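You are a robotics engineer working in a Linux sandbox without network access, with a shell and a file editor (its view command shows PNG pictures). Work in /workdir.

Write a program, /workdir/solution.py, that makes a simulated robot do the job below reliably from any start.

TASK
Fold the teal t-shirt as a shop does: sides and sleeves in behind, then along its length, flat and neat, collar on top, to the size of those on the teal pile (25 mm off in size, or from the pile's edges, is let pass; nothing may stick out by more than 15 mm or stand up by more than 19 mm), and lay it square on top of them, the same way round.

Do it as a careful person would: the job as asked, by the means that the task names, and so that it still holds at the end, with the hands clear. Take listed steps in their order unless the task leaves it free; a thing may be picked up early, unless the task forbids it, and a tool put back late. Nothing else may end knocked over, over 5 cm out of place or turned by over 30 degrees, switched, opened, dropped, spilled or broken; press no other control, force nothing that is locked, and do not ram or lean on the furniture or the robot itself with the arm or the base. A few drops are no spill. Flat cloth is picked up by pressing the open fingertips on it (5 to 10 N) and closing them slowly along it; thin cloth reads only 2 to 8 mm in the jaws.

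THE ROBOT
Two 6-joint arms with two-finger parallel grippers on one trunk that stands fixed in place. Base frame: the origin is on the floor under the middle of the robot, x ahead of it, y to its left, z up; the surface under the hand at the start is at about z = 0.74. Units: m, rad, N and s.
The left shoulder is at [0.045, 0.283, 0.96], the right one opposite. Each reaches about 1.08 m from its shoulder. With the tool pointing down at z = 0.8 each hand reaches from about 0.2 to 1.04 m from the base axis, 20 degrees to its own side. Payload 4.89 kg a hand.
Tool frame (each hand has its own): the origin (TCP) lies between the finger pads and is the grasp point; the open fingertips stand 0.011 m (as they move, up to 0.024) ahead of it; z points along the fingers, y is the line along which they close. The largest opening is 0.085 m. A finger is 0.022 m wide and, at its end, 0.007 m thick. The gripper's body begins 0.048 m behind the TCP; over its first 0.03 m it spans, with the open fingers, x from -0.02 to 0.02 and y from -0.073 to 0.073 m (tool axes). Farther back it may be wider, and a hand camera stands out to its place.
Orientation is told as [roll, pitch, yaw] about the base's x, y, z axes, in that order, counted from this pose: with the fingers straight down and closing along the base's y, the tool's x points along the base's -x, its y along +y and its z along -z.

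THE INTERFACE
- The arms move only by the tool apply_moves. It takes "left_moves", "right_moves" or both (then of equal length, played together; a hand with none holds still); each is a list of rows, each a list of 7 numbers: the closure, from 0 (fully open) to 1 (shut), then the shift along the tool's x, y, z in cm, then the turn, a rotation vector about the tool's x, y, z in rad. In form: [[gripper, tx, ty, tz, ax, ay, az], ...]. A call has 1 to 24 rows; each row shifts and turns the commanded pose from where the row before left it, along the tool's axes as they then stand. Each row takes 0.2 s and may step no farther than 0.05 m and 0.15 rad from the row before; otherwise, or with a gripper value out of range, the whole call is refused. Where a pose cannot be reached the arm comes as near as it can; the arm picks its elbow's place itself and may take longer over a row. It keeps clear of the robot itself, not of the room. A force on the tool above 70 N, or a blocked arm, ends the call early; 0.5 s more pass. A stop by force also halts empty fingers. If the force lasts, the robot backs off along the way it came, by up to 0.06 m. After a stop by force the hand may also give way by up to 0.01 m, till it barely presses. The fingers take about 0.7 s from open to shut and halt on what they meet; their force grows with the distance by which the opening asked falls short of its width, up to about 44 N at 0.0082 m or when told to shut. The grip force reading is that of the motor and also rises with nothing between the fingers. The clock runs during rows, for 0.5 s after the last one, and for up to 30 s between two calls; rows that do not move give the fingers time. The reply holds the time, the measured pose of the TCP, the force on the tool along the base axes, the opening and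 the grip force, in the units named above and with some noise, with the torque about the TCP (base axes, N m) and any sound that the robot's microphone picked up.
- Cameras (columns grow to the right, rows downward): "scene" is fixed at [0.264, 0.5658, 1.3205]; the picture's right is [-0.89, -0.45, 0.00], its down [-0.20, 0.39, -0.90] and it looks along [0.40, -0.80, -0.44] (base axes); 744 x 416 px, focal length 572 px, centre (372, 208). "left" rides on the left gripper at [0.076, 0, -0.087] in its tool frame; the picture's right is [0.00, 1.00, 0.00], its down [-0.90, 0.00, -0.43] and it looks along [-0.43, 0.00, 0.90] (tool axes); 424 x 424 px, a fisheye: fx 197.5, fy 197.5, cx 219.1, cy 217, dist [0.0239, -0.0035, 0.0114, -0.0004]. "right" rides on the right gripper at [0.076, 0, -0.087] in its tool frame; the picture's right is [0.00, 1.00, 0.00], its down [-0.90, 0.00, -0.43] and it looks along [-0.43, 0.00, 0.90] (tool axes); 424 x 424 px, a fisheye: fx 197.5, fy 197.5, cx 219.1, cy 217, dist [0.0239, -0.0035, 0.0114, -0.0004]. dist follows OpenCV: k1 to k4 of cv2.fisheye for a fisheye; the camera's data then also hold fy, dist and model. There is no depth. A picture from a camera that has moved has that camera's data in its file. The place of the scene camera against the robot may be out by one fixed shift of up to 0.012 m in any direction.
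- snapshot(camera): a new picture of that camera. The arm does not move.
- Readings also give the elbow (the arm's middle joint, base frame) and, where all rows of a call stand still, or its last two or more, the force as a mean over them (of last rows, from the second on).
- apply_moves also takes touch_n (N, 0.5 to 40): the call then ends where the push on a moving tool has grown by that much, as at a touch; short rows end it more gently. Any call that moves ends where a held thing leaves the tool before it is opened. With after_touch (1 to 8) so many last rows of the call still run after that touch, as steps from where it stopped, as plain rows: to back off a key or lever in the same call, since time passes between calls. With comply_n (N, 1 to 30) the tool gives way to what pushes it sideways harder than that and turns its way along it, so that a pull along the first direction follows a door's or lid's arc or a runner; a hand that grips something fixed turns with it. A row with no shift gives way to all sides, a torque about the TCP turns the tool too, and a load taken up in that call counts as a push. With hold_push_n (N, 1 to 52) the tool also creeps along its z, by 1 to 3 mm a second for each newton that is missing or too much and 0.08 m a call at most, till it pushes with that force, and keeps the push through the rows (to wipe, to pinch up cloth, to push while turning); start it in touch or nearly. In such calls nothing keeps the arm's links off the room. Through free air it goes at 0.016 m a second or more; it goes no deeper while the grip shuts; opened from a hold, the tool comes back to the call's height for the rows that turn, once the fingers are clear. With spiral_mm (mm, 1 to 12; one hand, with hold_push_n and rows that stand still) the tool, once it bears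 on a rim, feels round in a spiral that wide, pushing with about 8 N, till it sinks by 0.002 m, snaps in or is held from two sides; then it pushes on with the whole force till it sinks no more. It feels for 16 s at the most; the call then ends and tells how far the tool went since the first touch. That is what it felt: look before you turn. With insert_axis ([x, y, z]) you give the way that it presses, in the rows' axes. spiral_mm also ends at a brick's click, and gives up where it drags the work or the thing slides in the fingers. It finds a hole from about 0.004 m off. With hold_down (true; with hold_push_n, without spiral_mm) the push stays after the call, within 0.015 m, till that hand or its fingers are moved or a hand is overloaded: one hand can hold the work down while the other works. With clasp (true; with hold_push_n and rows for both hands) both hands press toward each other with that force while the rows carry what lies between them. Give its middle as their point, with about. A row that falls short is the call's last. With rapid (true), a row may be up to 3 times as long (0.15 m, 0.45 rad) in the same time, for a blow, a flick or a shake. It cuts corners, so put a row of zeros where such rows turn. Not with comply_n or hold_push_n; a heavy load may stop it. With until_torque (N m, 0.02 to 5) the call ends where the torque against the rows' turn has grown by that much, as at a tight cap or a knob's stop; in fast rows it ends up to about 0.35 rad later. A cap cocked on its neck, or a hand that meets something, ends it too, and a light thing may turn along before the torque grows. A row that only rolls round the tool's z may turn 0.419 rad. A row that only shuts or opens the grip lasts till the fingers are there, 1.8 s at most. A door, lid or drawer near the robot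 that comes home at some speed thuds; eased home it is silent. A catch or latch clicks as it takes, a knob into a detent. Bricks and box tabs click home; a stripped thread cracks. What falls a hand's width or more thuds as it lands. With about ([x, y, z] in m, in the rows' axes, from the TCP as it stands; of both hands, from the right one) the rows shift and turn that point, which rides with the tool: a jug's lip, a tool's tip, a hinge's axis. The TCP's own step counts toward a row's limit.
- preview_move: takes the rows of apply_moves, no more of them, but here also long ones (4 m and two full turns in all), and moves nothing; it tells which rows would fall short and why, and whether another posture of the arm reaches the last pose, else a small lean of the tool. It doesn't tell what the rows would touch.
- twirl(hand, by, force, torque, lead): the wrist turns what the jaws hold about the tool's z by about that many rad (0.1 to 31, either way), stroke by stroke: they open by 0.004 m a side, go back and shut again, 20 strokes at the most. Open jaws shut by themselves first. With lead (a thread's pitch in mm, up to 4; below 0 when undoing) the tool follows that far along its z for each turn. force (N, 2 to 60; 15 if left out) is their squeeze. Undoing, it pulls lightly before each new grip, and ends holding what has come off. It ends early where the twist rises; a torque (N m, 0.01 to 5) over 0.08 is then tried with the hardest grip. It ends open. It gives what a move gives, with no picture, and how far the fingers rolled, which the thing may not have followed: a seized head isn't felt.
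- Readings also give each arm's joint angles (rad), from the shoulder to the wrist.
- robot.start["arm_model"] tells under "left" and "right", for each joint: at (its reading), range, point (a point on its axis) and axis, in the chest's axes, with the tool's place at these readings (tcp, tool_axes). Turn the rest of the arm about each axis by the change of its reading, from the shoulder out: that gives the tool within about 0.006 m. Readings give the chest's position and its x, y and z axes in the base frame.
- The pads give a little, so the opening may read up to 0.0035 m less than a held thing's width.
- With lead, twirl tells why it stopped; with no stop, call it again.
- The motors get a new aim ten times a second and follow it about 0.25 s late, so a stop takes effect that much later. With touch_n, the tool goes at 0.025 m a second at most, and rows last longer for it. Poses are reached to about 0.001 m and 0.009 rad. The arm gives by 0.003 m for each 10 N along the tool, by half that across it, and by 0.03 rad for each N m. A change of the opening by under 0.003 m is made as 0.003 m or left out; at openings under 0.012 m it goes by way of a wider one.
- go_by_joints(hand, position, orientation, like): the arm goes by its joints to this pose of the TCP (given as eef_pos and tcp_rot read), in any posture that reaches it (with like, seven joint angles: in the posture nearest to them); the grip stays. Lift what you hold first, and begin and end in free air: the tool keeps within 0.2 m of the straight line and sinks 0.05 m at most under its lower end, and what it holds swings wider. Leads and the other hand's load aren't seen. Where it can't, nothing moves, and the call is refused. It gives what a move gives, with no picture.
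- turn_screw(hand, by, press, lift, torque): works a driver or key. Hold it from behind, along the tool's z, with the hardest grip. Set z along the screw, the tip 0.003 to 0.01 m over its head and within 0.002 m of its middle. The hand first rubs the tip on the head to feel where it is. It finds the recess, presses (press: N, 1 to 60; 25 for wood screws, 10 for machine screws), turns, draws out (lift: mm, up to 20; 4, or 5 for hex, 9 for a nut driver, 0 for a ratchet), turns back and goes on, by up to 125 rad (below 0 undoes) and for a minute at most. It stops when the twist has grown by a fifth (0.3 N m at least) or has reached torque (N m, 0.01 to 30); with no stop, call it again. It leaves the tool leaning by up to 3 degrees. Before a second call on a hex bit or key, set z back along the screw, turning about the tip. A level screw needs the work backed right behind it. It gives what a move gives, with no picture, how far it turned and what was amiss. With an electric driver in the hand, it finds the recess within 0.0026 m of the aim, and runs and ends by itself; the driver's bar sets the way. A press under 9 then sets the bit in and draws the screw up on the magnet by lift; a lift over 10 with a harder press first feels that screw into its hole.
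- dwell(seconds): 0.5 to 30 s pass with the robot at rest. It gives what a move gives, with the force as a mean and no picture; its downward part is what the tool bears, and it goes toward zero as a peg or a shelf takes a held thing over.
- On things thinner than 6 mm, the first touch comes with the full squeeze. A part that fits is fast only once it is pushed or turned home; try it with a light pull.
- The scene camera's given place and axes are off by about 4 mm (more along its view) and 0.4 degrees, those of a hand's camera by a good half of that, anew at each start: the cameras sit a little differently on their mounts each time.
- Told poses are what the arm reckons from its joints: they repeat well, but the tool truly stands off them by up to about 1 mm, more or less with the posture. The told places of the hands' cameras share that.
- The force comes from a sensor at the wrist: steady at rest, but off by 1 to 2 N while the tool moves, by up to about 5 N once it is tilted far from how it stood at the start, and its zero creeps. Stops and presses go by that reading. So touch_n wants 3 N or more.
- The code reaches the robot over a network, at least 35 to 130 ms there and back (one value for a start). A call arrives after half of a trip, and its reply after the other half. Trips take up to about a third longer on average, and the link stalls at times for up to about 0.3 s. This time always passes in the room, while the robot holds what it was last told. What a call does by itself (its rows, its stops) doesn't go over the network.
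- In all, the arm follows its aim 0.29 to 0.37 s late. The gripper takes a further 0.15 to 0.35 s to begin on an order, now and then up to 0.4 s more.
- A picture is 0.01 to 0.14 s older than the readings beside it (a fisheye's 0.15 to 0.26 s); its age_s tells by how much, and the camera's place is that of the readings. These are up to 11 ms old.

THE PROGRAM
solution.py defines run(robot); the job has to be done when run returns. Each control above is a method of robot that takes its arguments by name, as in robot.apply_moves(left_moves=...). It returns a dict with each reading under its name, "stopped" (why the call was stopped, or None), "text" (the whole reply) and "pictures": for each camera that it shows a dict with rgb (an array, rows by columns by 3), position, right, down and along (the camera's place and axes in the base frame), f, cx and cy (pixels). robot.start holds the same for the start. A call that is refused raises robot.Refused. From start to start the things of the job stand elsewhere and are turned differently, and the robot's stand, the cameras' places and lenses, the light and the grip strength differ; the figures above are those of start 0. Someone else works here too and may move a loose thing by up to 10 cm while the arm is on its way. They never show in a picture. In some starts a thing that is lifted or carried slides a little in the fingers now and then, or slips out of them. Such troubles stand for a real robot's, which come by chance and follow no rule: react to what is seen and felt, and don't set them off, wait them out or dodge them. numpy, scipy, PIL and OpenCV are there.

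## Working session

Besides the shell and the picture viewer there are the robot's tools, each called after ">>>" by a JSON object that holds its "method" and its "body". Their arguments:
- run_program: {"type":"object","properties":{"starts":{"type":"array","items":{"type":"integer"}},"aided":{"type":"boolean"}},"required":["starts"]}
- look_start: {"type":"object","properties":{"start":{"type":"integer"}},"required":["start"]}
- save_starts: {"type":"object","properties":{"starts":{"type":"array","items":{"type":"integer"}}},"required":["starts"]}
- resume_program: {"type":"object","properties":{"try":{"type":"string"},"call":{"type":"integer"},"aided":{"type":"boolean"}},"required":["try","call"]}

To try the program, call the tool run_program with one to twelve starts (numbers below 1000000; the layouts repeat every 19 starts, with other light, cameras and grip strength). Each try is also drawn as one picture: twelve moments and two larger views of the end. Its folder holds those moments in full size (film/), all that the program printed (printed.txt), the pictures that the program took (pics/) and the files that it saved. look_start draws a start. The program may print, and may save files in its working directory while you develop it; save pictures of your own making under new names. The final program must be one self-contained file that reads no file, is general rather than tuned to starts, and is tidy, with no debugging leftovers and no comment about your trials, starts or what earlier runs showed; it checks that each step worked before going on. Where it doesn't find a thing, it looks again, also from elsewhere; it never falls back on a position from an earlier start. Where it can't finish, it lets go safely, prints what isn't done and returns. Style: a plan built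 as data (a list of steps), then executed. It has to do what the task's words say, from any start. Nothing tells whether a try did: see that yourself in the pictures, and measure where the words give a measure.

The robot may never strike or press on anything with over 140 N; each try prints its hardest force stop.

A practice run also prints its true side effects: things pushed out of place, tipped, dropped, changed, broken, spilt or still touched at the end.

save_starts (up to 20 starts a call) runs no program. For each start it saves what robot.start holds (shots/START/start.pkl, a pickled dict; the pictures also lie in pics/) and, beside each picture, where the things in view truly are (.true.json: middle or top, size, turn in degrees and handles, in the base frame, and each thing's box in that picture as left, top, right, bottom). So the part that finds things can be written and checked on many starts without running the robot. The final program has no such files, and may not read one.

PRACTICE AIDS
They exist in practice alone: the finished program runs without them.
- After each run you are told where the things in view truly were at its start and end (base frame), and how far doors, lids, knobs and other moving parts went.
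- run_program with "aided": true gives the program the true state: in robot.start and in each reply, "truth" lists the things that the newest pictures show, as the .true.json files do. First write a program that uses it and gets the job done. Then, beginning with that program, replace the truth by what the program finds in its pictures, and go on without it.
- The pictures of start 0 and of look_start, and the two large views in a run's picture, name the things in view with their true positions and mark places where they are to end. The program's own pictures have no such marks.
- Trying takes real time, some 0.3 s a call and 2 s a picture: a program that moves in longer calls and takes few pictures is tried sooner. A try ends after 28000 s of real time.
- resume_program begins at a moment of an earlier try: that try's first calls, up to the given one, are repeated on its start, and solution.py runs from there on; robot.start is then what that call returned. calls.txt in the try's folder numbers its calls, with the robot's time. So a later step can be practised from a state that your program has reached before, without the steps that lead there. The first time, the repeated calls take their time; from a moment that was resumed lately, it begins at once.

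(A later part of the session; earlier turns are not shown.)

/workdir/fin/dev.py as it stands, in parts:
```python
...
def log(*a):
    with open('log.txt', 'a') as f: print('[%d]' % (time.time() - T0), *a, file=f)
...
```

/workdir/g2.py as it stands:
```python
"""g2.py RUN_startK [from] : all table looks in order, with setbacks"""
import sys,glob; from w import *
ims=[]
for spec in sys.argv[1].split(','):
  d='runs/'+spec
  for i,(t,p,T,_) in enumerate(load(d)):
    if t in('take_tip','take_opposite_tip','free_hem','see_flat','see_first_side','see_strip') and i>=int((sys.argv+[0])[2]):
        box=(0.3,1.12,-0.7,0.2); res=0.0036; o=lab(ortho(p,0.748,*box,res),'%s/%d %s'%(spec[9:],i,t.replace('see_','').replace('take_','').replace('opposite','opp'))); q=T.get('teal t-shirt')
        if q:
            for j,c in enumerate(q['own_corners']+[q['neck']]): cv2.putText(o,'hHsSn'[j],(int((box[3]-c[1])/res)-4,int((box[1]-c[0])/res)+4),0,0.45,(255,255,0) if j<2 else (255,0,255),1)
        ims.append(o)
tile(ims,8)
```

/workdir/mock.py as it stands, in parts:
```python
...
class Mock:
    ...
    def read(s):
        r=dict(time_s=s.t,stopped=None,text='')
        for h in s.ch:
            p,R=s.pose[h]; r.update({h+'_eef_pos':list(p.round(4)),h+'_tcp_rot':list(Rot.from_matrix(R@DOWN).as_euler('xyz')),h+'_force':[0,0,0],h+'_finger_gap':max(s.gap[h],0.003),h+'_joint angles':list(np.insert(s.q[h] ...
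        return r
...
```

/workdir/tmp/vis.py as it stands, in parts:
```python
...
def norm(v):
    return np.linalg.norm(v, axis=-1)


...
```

View /workdir/tmp/a.png

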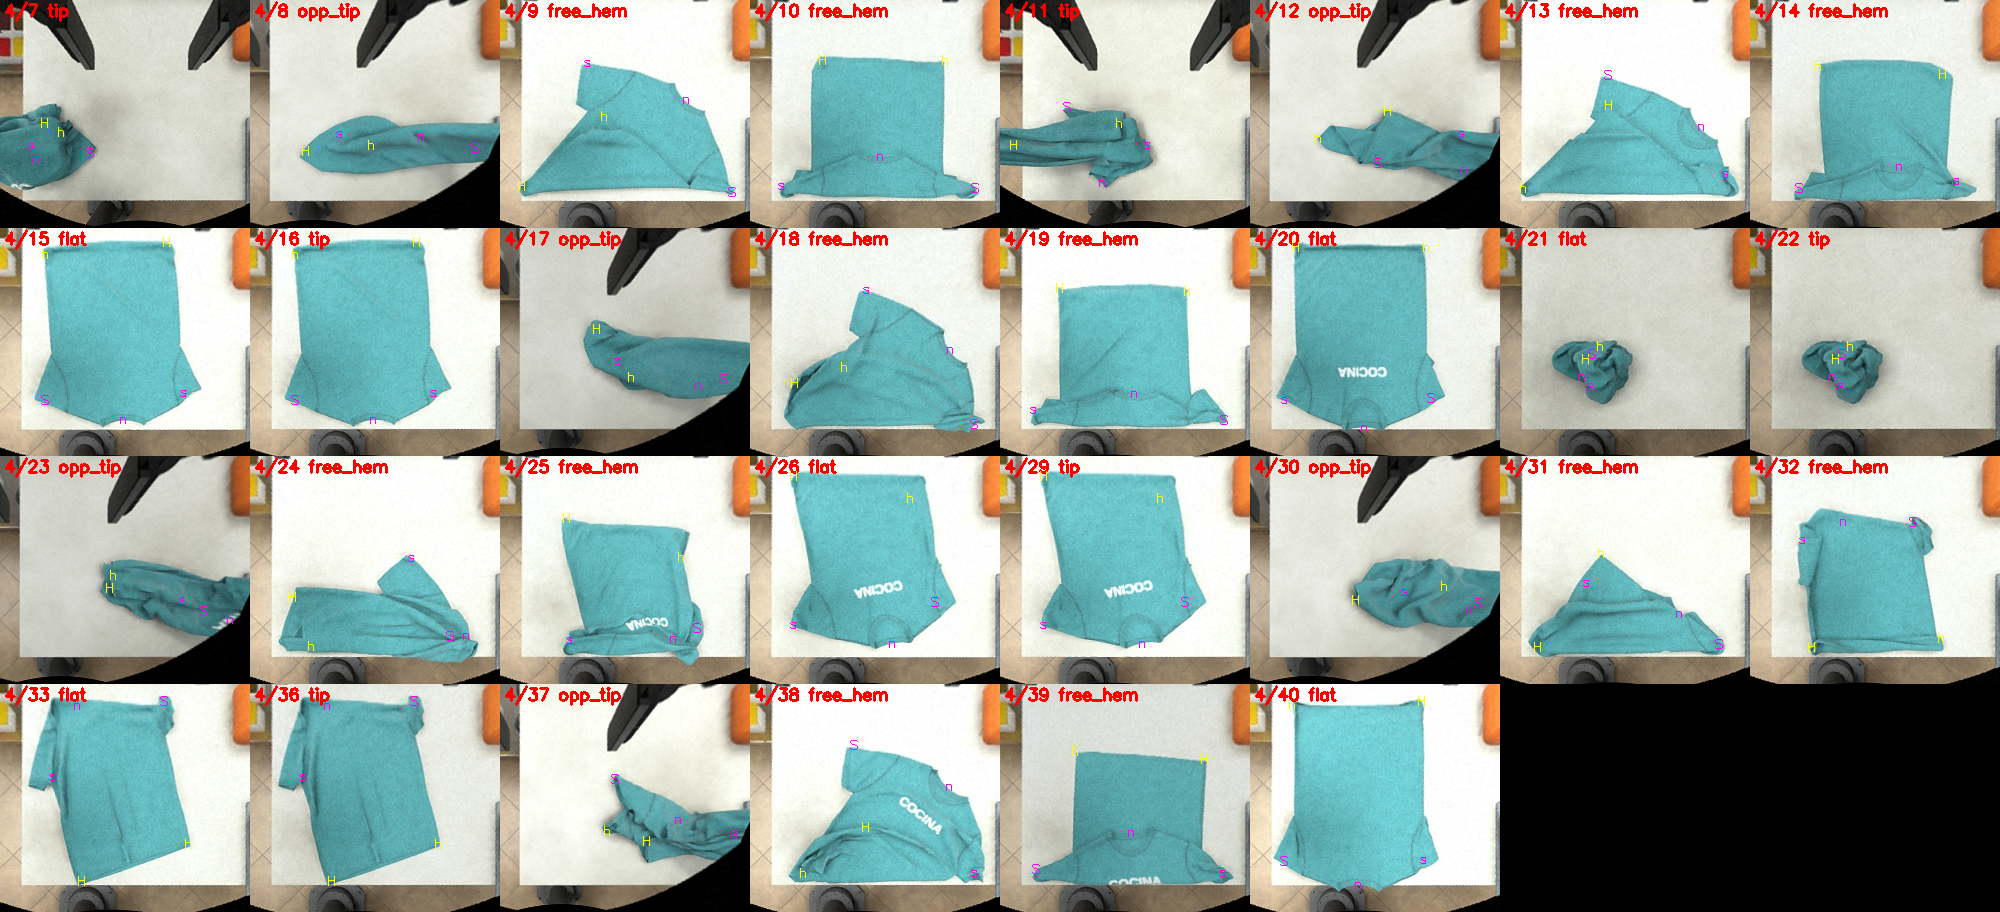

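```bash
cd /workdir; python3 g2.py 034_start2; cp tmp/a.png tmp/b.png;  python3 g2.py 034_start3,034_start0; cp tmp/a.png tmp/c.png; python3 g2.py 034_start5
```

```text
(no output)
```

View /workdir/tmp/b.png

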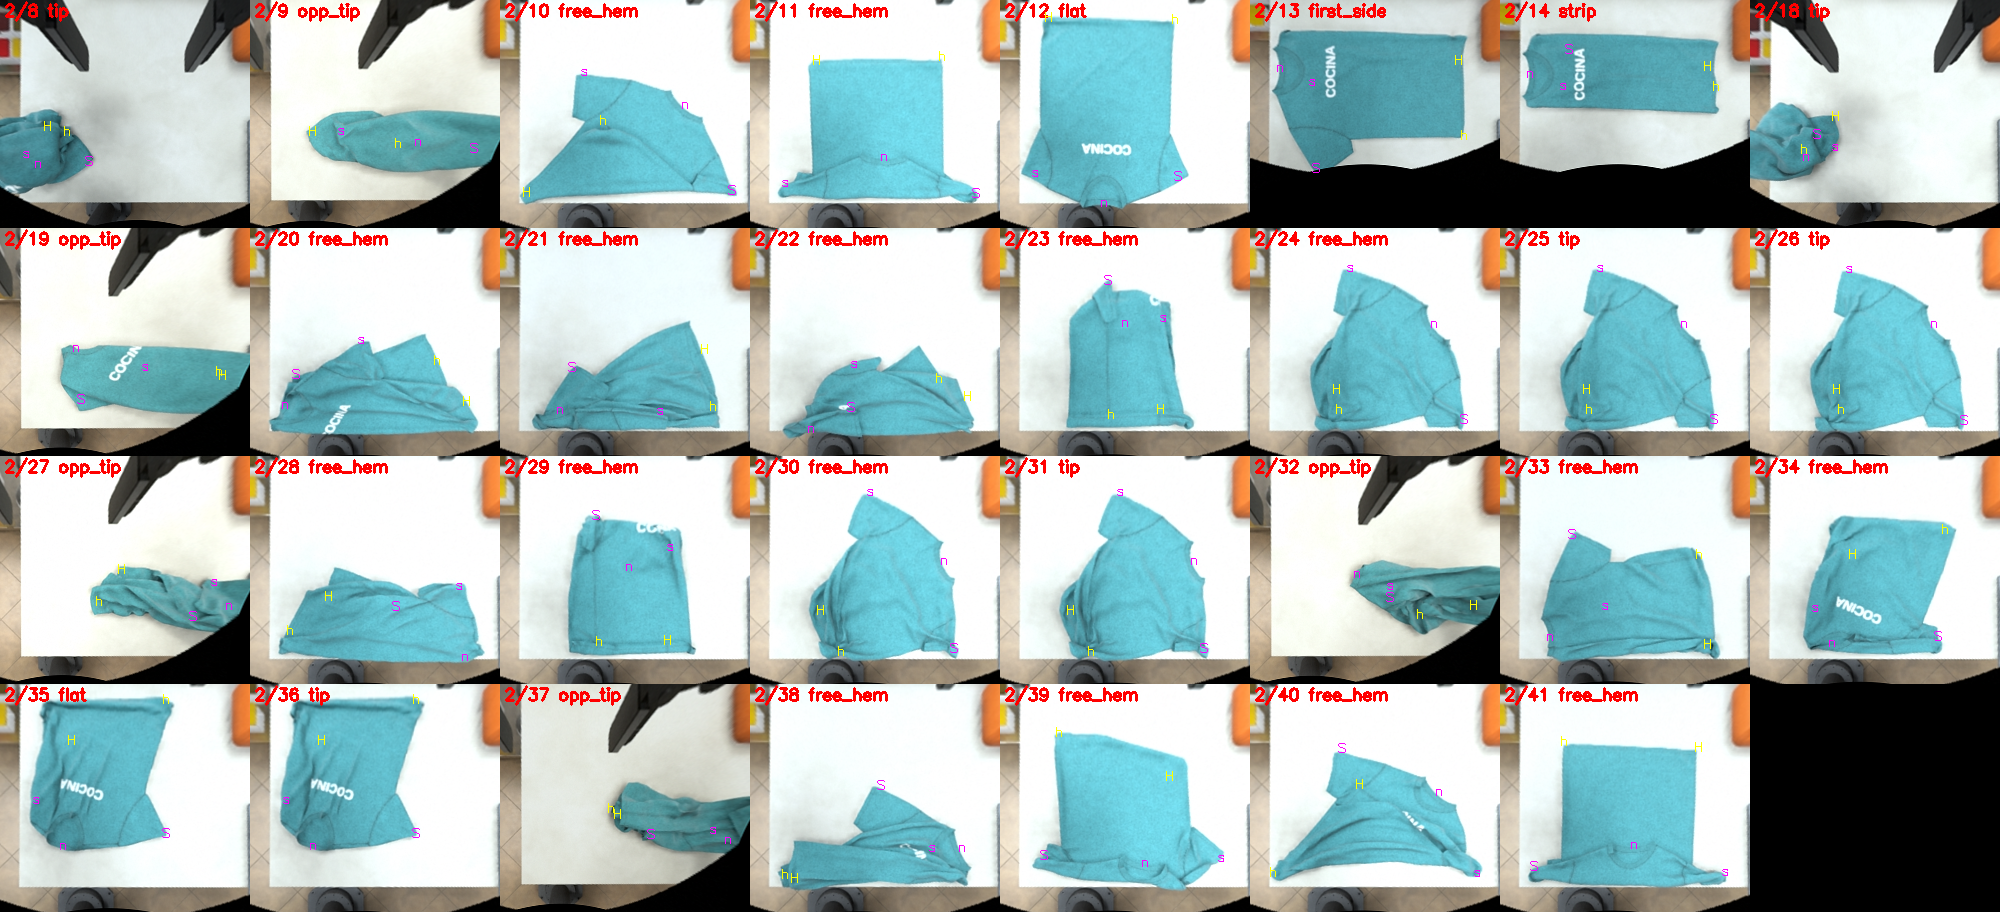

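View /workdir/tmp/c.png

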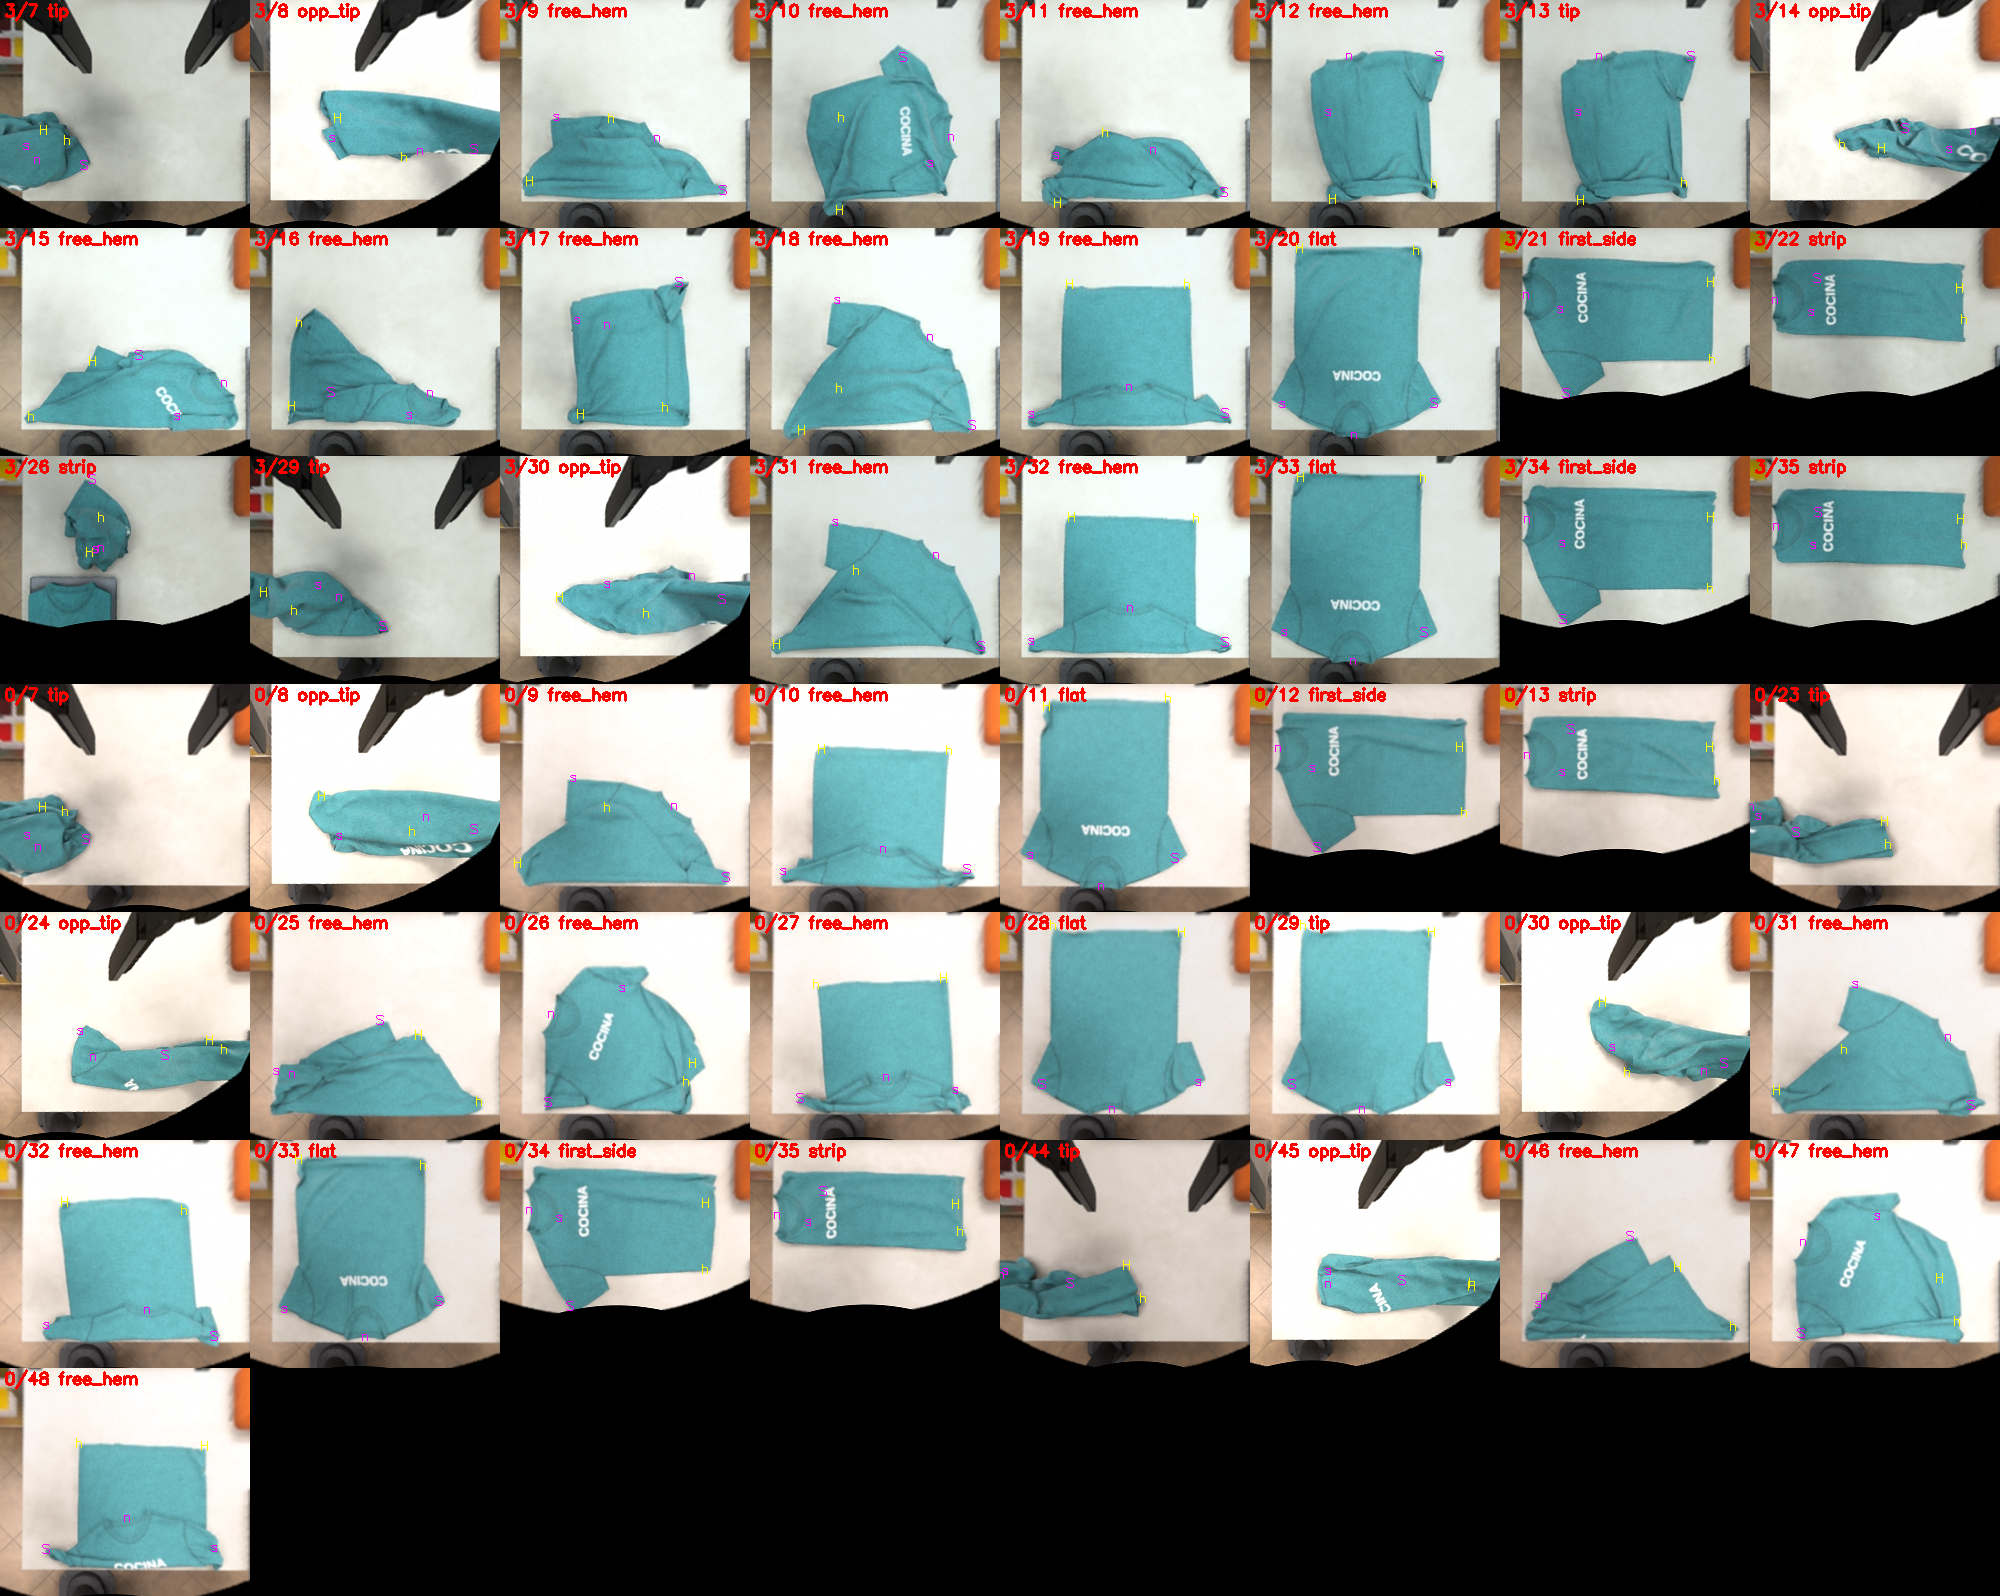

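View /workdir/tmp/a.png

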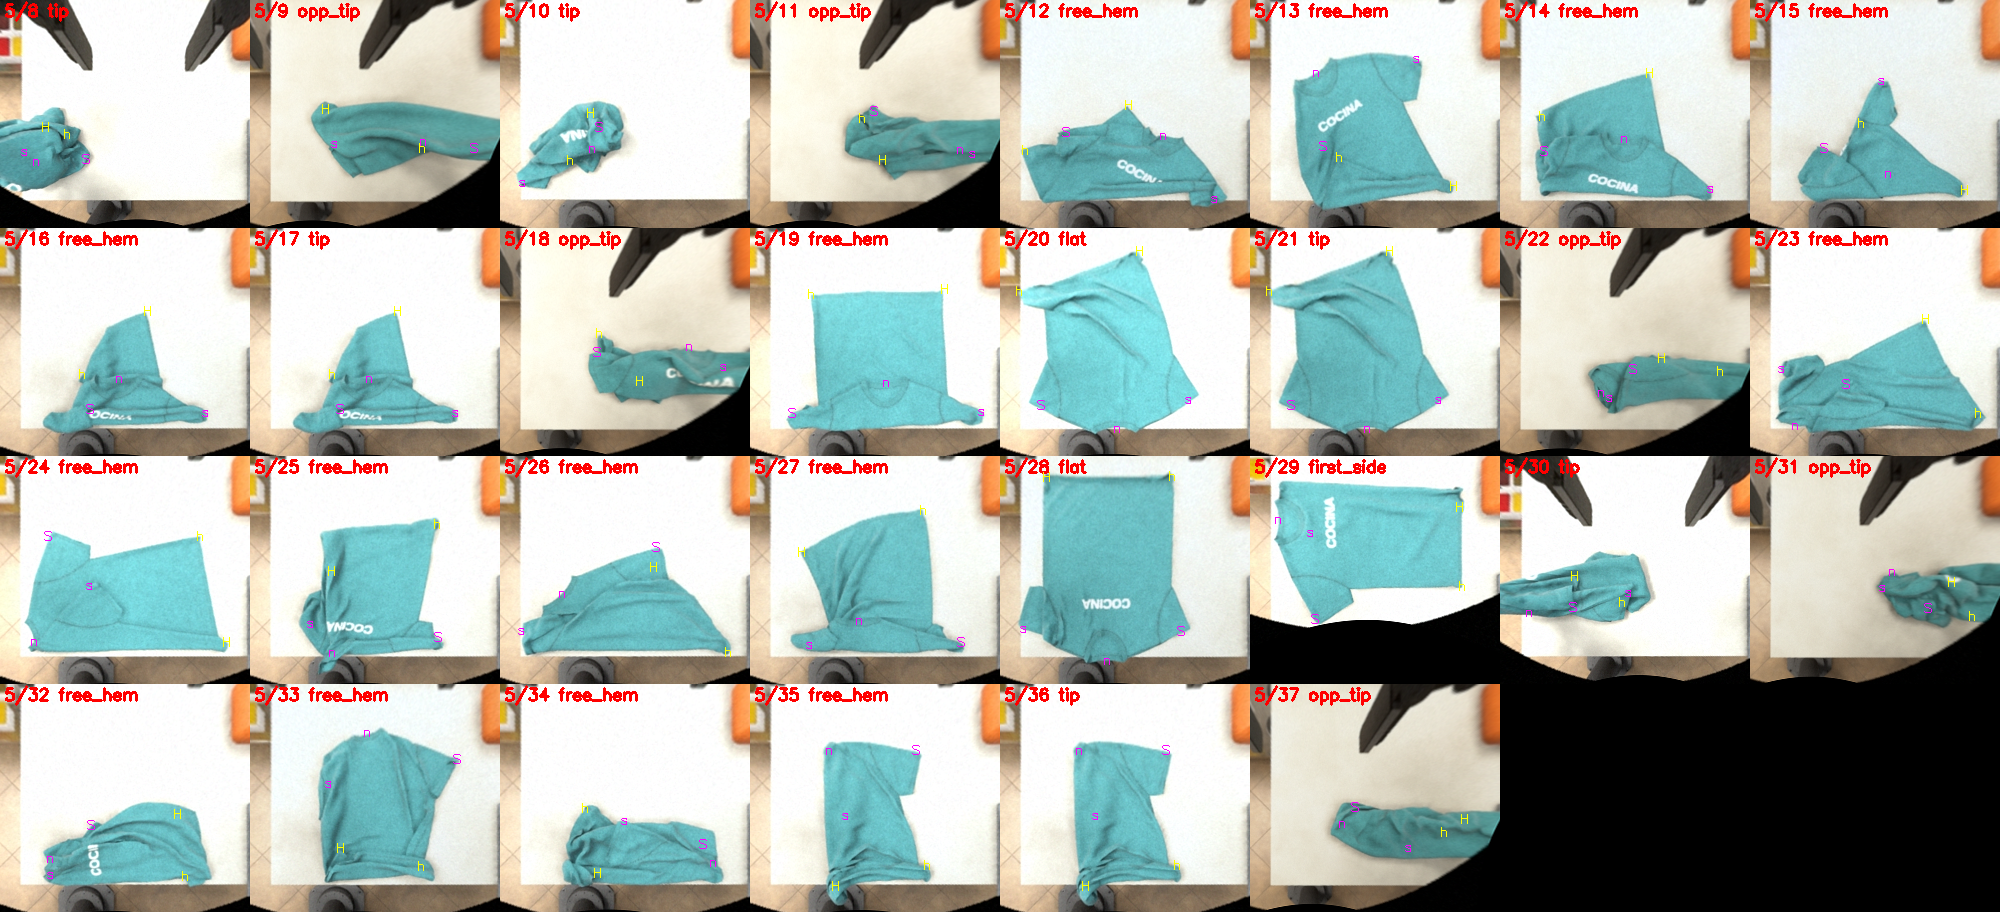

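```bash
cd /workdir; cat > t16.py <<'EOF'
import sys,glob,re,ast,numpy as np
for d in sorted(sum((glob.glob(f'runs/{r}_start*') for r in sys.argv[1].split(',')),[])):
    L=open(d+'/log.txt').read().split('\n'); n=-1
    for i,l in enumerate(L):
        if 'SNAP' in l: n+=1
        if 'SNAP free_hem' not in l: continue
        seg=[]
        for x in L[i+1:]:
            if 'SNAP' in x or 'SETBACK' in x: break
            seg.append(x)
        fits=[float(x.split('fit ')[1][:4]) for x in seg if ' fit ' in x][:3]
        if len(fits)<3: continue
        H=[[ast.literal_eval(m) for m in re.findall(r"\('[lr]', \[.*?\], \[.*?\], [-0-9.]+\)",x)] for x in seg if ' dt ' in x]; H=[h for h in H if len(h)==2]
        up=[h for h in H if h[0][1][2]>1.3]; nxt=[x for x in L[i+1:] if 'SNAP' in x]
        if len(up)<2 or not nxt or '[[' not in nxt[0]: continue
        w=up[-1][0][1][1]-up[-1][1][1][1]; C=np.array(ast.literal_eval(nxt[0][nxt[0].index('[['):nxt[0].index(']]')+2])); o=''
        for sg in (1,-1):
            dist=np.linalg.norm(C[:,:2]-(0.44,-0.26+sg*(w-0.015)/2),axis=1); o+=' %s%3d'%('hHsS'[dist.argmin()],1000*dist.min())
        print('%s/%d'%(d[5:].replace('_start','/'),n),'sleeves' if max(fits[1:])>0.71 else 'side   ','w %.3f'%w,o,'gaps',up[-1][0][3],up[-1][1][3],fits)
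EOF
python3 t16.py 031,034 | sort -k2,2 -k4,4 | cut -c1-90; grep -n -B7 -A1 "SNAP see_flat" runs/034_start5/log.txt | head -9 | cut -c1-150; grep -B6 "shut hand holds\|took no cloth" runs/034_start[23]/log.txt | cut -c17-190
```

```text
031/0/21 side    w 0.316  s  8 S297 gaps 0.0035 0.0041 [0.26, 0.59, 0.53]
034/5/32 side    w 0.348  H 91 h 26 gaps 0.0036 0.0053 [0.25, 0.48, 0.53]
034/3/11 side    w 0.364  H 38 h 33 gaps 0.0035 0.0045 [0.15, 0.47, 0.4]
034/5/34 side    w 0.364  H 51 h 28 gaps 0.0043 0.0036 [0.2, 0.4, 0.37]
031/9/14 side    w 0.423  h 72 H 13 gaps 0.0032 0.0032 [0.21, 0.66, 0.56]
034/2/22 side    w 0.439  h148 H100 gaps 0.0027 0.0044 [0.17, 0.54, 0.63]
034/3/16 side    w 0.439  H 39 h 87 gaps 0.0032 0.0027 [0.34, 0.5, 0.42]
034/2/28 side    w 0.457  h116 H 81 gaps 0.0024 0.0036 [0.23, 0.44, 0.53]
034/4/31 side    w 0.457  H 24 h 24 gaps 0.0044 0.0029 [0.21, 0.35, 0.45]
034/5/24 side    w 0.458  s 80 S 27 gaps 0.0029 0.0041 [0.46, 0.44, 0.56]
034/1/10 side    w 0.460  H 54 h 22 gaps 0.0036 0.0047 [0.21, 0.61, 0.53]
034/2/33 side    w 0.468  s133 S 30 gaps 0.002 0.0032 [0.44, 0.41, 0.49]
034/3/9 side    w 0.471  H114 s101 gaps 0.0045 0.0035 [0.29, 0.67, 0.48]
034/4/24 side    w 0.478  s 27 S 62 gaps 0.0033 0.0033 [0.23, 0.43, 0.4]
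034/5/12 side    w 0.509  h154 H 24 gaps 0.0043 0.0031 [0.26, 0.58, 0.46]
034/2/29 side    w 0.511  h114 S 29 gaps 0.0036 0.0052 [0.58, 0.59, 0.53]
034/2/38 side    w 0.514  S 84 s105 gaps 0.0036 0.0036 [0.28, 0.62, 0.56]
031/0/20 side    w 0.535  s 52 h 31 gaps 0.0041 0.0035 [0.14, 0.36, 0.43]
031/1/11 side    w 0.551  S 49 h 52 gaps 0.0032 0.0047 [0.68, 0.62, 0.55]
031/9/10 side    w 0.562  s 27 S106 gaps 0.0041 0.0048 [0.38, 0.61, 0.7]
034/0/26 side    w 0.563  S 11 s 42 gaps 0.0043 0.0035 [0.47, 0.64, 0.55]
034/1/11 side    w 0.565  S262 S795 gaps 0.0025 0.004 [0.72, 0.6, 0.68]
034/5/15 side    w 0.567  S139 s 16 gaps 0.0041 0.0029 [0.27, 0.28, 0.37]
034/0/25 side    w 0.569  S 14 h 96 gaps 0.0032 0.0043 [0.26, 0.62, 0.58]
031/1/19 side    w 0.575  S109 s 18 gaps 0.0047 0.004 [0.42, 0.45, 0.47]
031/1/12 side    w 0.579  S 64 s108 gaps 0.0036 0.0043 [0.66, 0.55, 0.6]
034/0/46 side    w 0.586  S 16 h 27 gaps 0.0032 0.0049 [0.29, 0.51, 0.55]
034/2/23 side    w 0.592  h150 S 22 gaps 0.0032 0.004 [0.39, 0.4, 0.43]
034/5/14 side    w 0.597  S175 H 18 gaps 0.0031 0.0041 [0.66, 0.58, 0.68]
031/1/10 side    w 0.608  S 16 s 69 gaps 0.0036 0.0029 [0.59, 0.71, 0.6]
031/1/18 side    w 0.612  S 81 h 65 gaps 0.004 0.0032 [0.31, 0.59, 0.66]
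034/5/33 side    w 0.628  H194 S110 gaps 0.0036 0.0036 [0.63, 0.6, 0.69]
031/9/9 side    w 0.632  s 31 H151 gaps 0.0041 0.0032 [0.36, 0.33, 0.54]
034/0/47 side    w 0.636  S 28 s 35 gaps 0.0035 0.0057 [0.51, 0.62, 0.56]
031/0/15 side    w 0.643  H137 S  8 gaps 0.0032 0.0032 [0.28, 0.39, 0.47]
034/3/10 side    w 0.646  H 78 S 30 gaps 0.0055 0.0053 [0.59, 0.55, 0.53]
034/2/20 side    w 0.664  S217 h 40 gaps 0.0024 0.0044 [0.21, 0.55, 0.55]
034/2/21 side    w 0.686  S239 H 75 gaps 0.0027 0.0036 [0.32, 0.49, 0.59]
034/5/23 side    w 0.693  s293 H 15 gaps 0.0029 0.0031 [0.31, 0.43, 0.54]
031/9/15 side    w 0.710  h 32 s 20 gaps 0.0036 0.0032 [0.62, 0.54, 0.52]
034/3/17 side    w 0.710  H 85 S 32 gaps 0.0032 0.0027 [0.66, 0.54, 0.6]
034/5/25 side    w 0.710  s 61 h 29 gaps 0.0031 0.0041 [0.61, 0.55, 0.59]
034/5/13 sleeves w 0.605  S136 s  3 gaps 0.0041 0.0036 [0.63, 0.71, 0.79]
034/3/15 sleeves w 0.610  H 40 s182 gaps 0.0035 0.0045 [0.2, 0.73, 0.67]
034/5/26 sleeves w 0.614  s 52 S  8 gaps 0.0041 0.0036 [0.37, 0.58, 0.75]
034/0/31 sleeves w 0.637  s 25 S 27 gaps 0.0043 0.0027 [0.53, 0.86, 0.62]
034/4/13 sleeves w 0.658  S 35 s 48 gaps 0.0035 0.0035 [0.54, 0.85, 0.6]
031/0/9 sleeves w 0.667  S 19 s 21 gaps 0.0041 0.0049 [0.58, 0.87, 0.67]
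031/2/14 sleeves w 0.668  S 22 s 39 gaps 0.0032 0.0036 [0.59, 0.85, 0.6]
031/3/13 sleeves w 0.673  S 22 s 34 gaps 0.0045 0.0047 [0.53, 0.91, 0.64]
034/4/18 sleeves w 0.675  s 27 S 19 gaps 0.0033 0.0029 [0.51, 0.82, 0.58]
034/0/9 sleeves w 0.689  s  9 S 22 gaps 0.0035 0.0024 [0.53, 0.88, 0.65]
031/0/16 sleeves w 0.692  s 19 S 10 gaps 0.0035 0.0041 [0.57, 0.84, 0.63]
031/2/10 sleeves w 0.696  S 27 s 39 gaps 0.0027 0.0027 [0.56, 0.91, 0.65]
034/4/38 sleeves w 0.697  S 16 s  3 gaps 0.004 0.0053 [0.53, 0.86, 0.65]
034/2/40 sleeves w 0.702  S 22 s  8 gaps 0.0032 0.0044 [0.54, 0.89, 0.6]
031/3/9 sleeves w 0.703  S 15 s  5 gaps 0.0032 0.0045 [0.57, 0.9, 0.67]
031/16/9 sleeves w 0.710  s 20 S 14 gaps 0.0048 0.0029 [0.57, 0.92, 0.62]
031/9/16 sleeves w 0.710  S 15 s 10 gaps 0.0036 0.0032 [0.56, 0.92, 0.64]
034/2/10 sleeves w 0.710  s 28 S 15 gaps 0.0036 0.0032 [0.56, 0.9, 0.64]
034/2/39 sleeves w 0.710  h 32 s 12 gaps 0.0027 0.0032 [0.68, 0.73, 0.61]
034/3/18 sleeves w 0.710  s 13 S 13 gaps 0.0035 0.004 [0.57, 0.82, 0.65]
034/3/31 sleeves w 0.710  s 17 S 10 gaps 0.0035 0.004 [0.56, 0.9, 0.63]
034/4/9 sleeves w 0.710  s 12 S  3 gaps 0.0033 0.0033 [0.55, 0.9, 0.62]
176-[2646] 283.7 dt 2.4 ('l', [0.6, 0.015, 1.42], [-1.4, 0.5, 0.1], 0.0036) ('r', [0.6, -0.395, 1.42], [-0.5, 0.2, -0.5], 0.0036) 
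177-[2660] 285.9 dt 2.2 ('l', [0.6, 0.04, 1.42], [-1.0, -2.2, -0.2], 0.0041) ('r', [0.6, -0.421, 1.42], [-0.4, 2.8, -0.5], 0.0036) NOT ARRIVED ["stopp
178-[2705] 290.5 dt 4.6 ('l', [1.025, 0.03, 0.756], [-1.6, -0.9, 1.4], 0.0041) ('r', [1.025, -0.41, 0.756], [-0.1, 1.9, -0.9], 0.0036) 
179-[2716] 291.9 dt 1.4 ('l', [1.025, 0.03, 0.756], [-1.5, 1.4, 1.0], 0.0247) ('r', [1.025, -0.41, 0.756], [-0.1, 0.2, -0.5], 0.0247) 
180-[2727] 293.2 dt 1.3 ('l', [1.014, 0.035, 0.812], [-1.2, 1.2, 0.7], 0.0247) ('r', [1.02, -0.41, 0.816], [-1.0, 0.0, -0.8], 0.0247) 
181-[2727] STEP see_flat 293.2
182-[2746] 295.5 dt 2.3 ('l', [0.5, 0.4, 1.09], [-0.1, 0.1, -0.4], 0.0852) ('r', [0.68, -0.2, 1.23], [-1.2, 0.0, -0.9], 0.0852) 
183:[2748]   SNAP see_flat right [[0.892, 0.134, 0.741], [1.035, -0.3, 0.742], [0.503, -0.477, 0.743], [0.482, 0.055, 0.743]] [0.4, -0.219, 0.742] 0.7
184-[2748]   fit 0.52 [0.963, -0.09] 3.47
log.txt-[3270] STEP take_tip 373.3
log.txt-[3271] 374.6 dt 1.3 ('l', [0.5, 0.4, 1.09], [-0.4, 0.2, 0.6], 0.0853) ('r', [0.68, -0.2, 1.23], [0.2, 0.0, 0.5], 0.0853) 
log.txt-[3272]   SNAP take_tip right [[0.465, -0.12, 0.744], [0.539, -0.107, 0.743], [0.978, -0.161, 0.747], [0.429, -0.568, 0.753]] [0.775, -0.462, 0.742] 0.785
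log.txt-[3277] 376.5 dt 1.9 ('r', [0.408, -0.057, 0.78], [0.2, 0.4, 0.7], 0.05) 
log.txt-[3296] 378.9 dt 2.4 ('r', [0.407, -0.056, 0.75], [0.1, 0.0, 3.8], 0.0504) NOT ARRIVED ["stopped in row 4 (right hand): the force on the tool changed by as much as was
log.txt-[3318] 381.2 dt 2.3 ('r', [0.407, -0.056, 0.748], [1.4, -0.5, 3.3], 0.0) 
log.txt:[3318] SETBACK a pinch took no cloth

log.txt-[1597]   fit 0.68 [0.922, -0.238] 3.23
log.txt-[1597]   fit 0.69 [0.286, -0.232] -0.22
log.txt-[1597]   fit 0.74 [0.309, -0.411] 0.49
log.txt-[1608] 160.4 dt 2.8 ('l', [0.417, -0.088, 0.74], [2.0, -1.9, 11.8], 0.052) ('r', [0.908, -0.483, 0.74], [-1.0, 0.2, 7.9], 0.0512) 
log.txt-[1622] 161.9 dt 1.5 ('l', [0.418, -0.092, 0.747], [-0.3, 0.9, 3.9], 0.0385) ('r', [0.908, -0.483, 0.743], [-0.3, 1.2, 4.2], 0.0375) NOT ARRIVED ['stopped in row 2 (le
log.txt-[1638] 164.0 dt 2.1 ('l', [0.62, 0.03, 1.34], [0.3, 0.0, 0.3], 0.0) ('r', [0.62, -0.55, 1.34], [-0.2, 0.1, -0.7], 0.0) 
log.txt:[1638] SETBACK a shut hand holds nothing
```

```bash
cd /workdir/fin && ls -la && wc -l *.py && cat mk
```

```text
total 80
drwxr-xr-x 2 agent agent  4096 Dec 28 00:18 .
drwxr-xr-x 9 agent agent  4096 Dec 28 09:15 ..
-rw-r--r-- 1 agent agent  2348 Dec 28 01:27 a_geom.py
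-rw-r--r-- 1 agent agent 12243 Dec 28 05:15 b_arms.py
-rw-r--r-- 1 agent agent 14137 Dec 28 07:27 c_sight.py
-rw-r--r-- 1 agent agent 24381 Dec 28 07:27 d_job.py
-rw-r--r-- 1 agent agent  4450 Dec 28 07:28 dev.py
-rw-r--r-- 1 agent agent  1240 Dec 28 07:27 x1.py
-rw-r--r-- 1 agent agent  1790 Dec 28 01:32 x2.py
   85 a_geom.py
  238 b_arms.py
  288 c_sight.py
  462 d_job.py
   82 dev.py
   21 x1.py
   22 x2.py
 1198 totalcat: mk: No such file or directory
```

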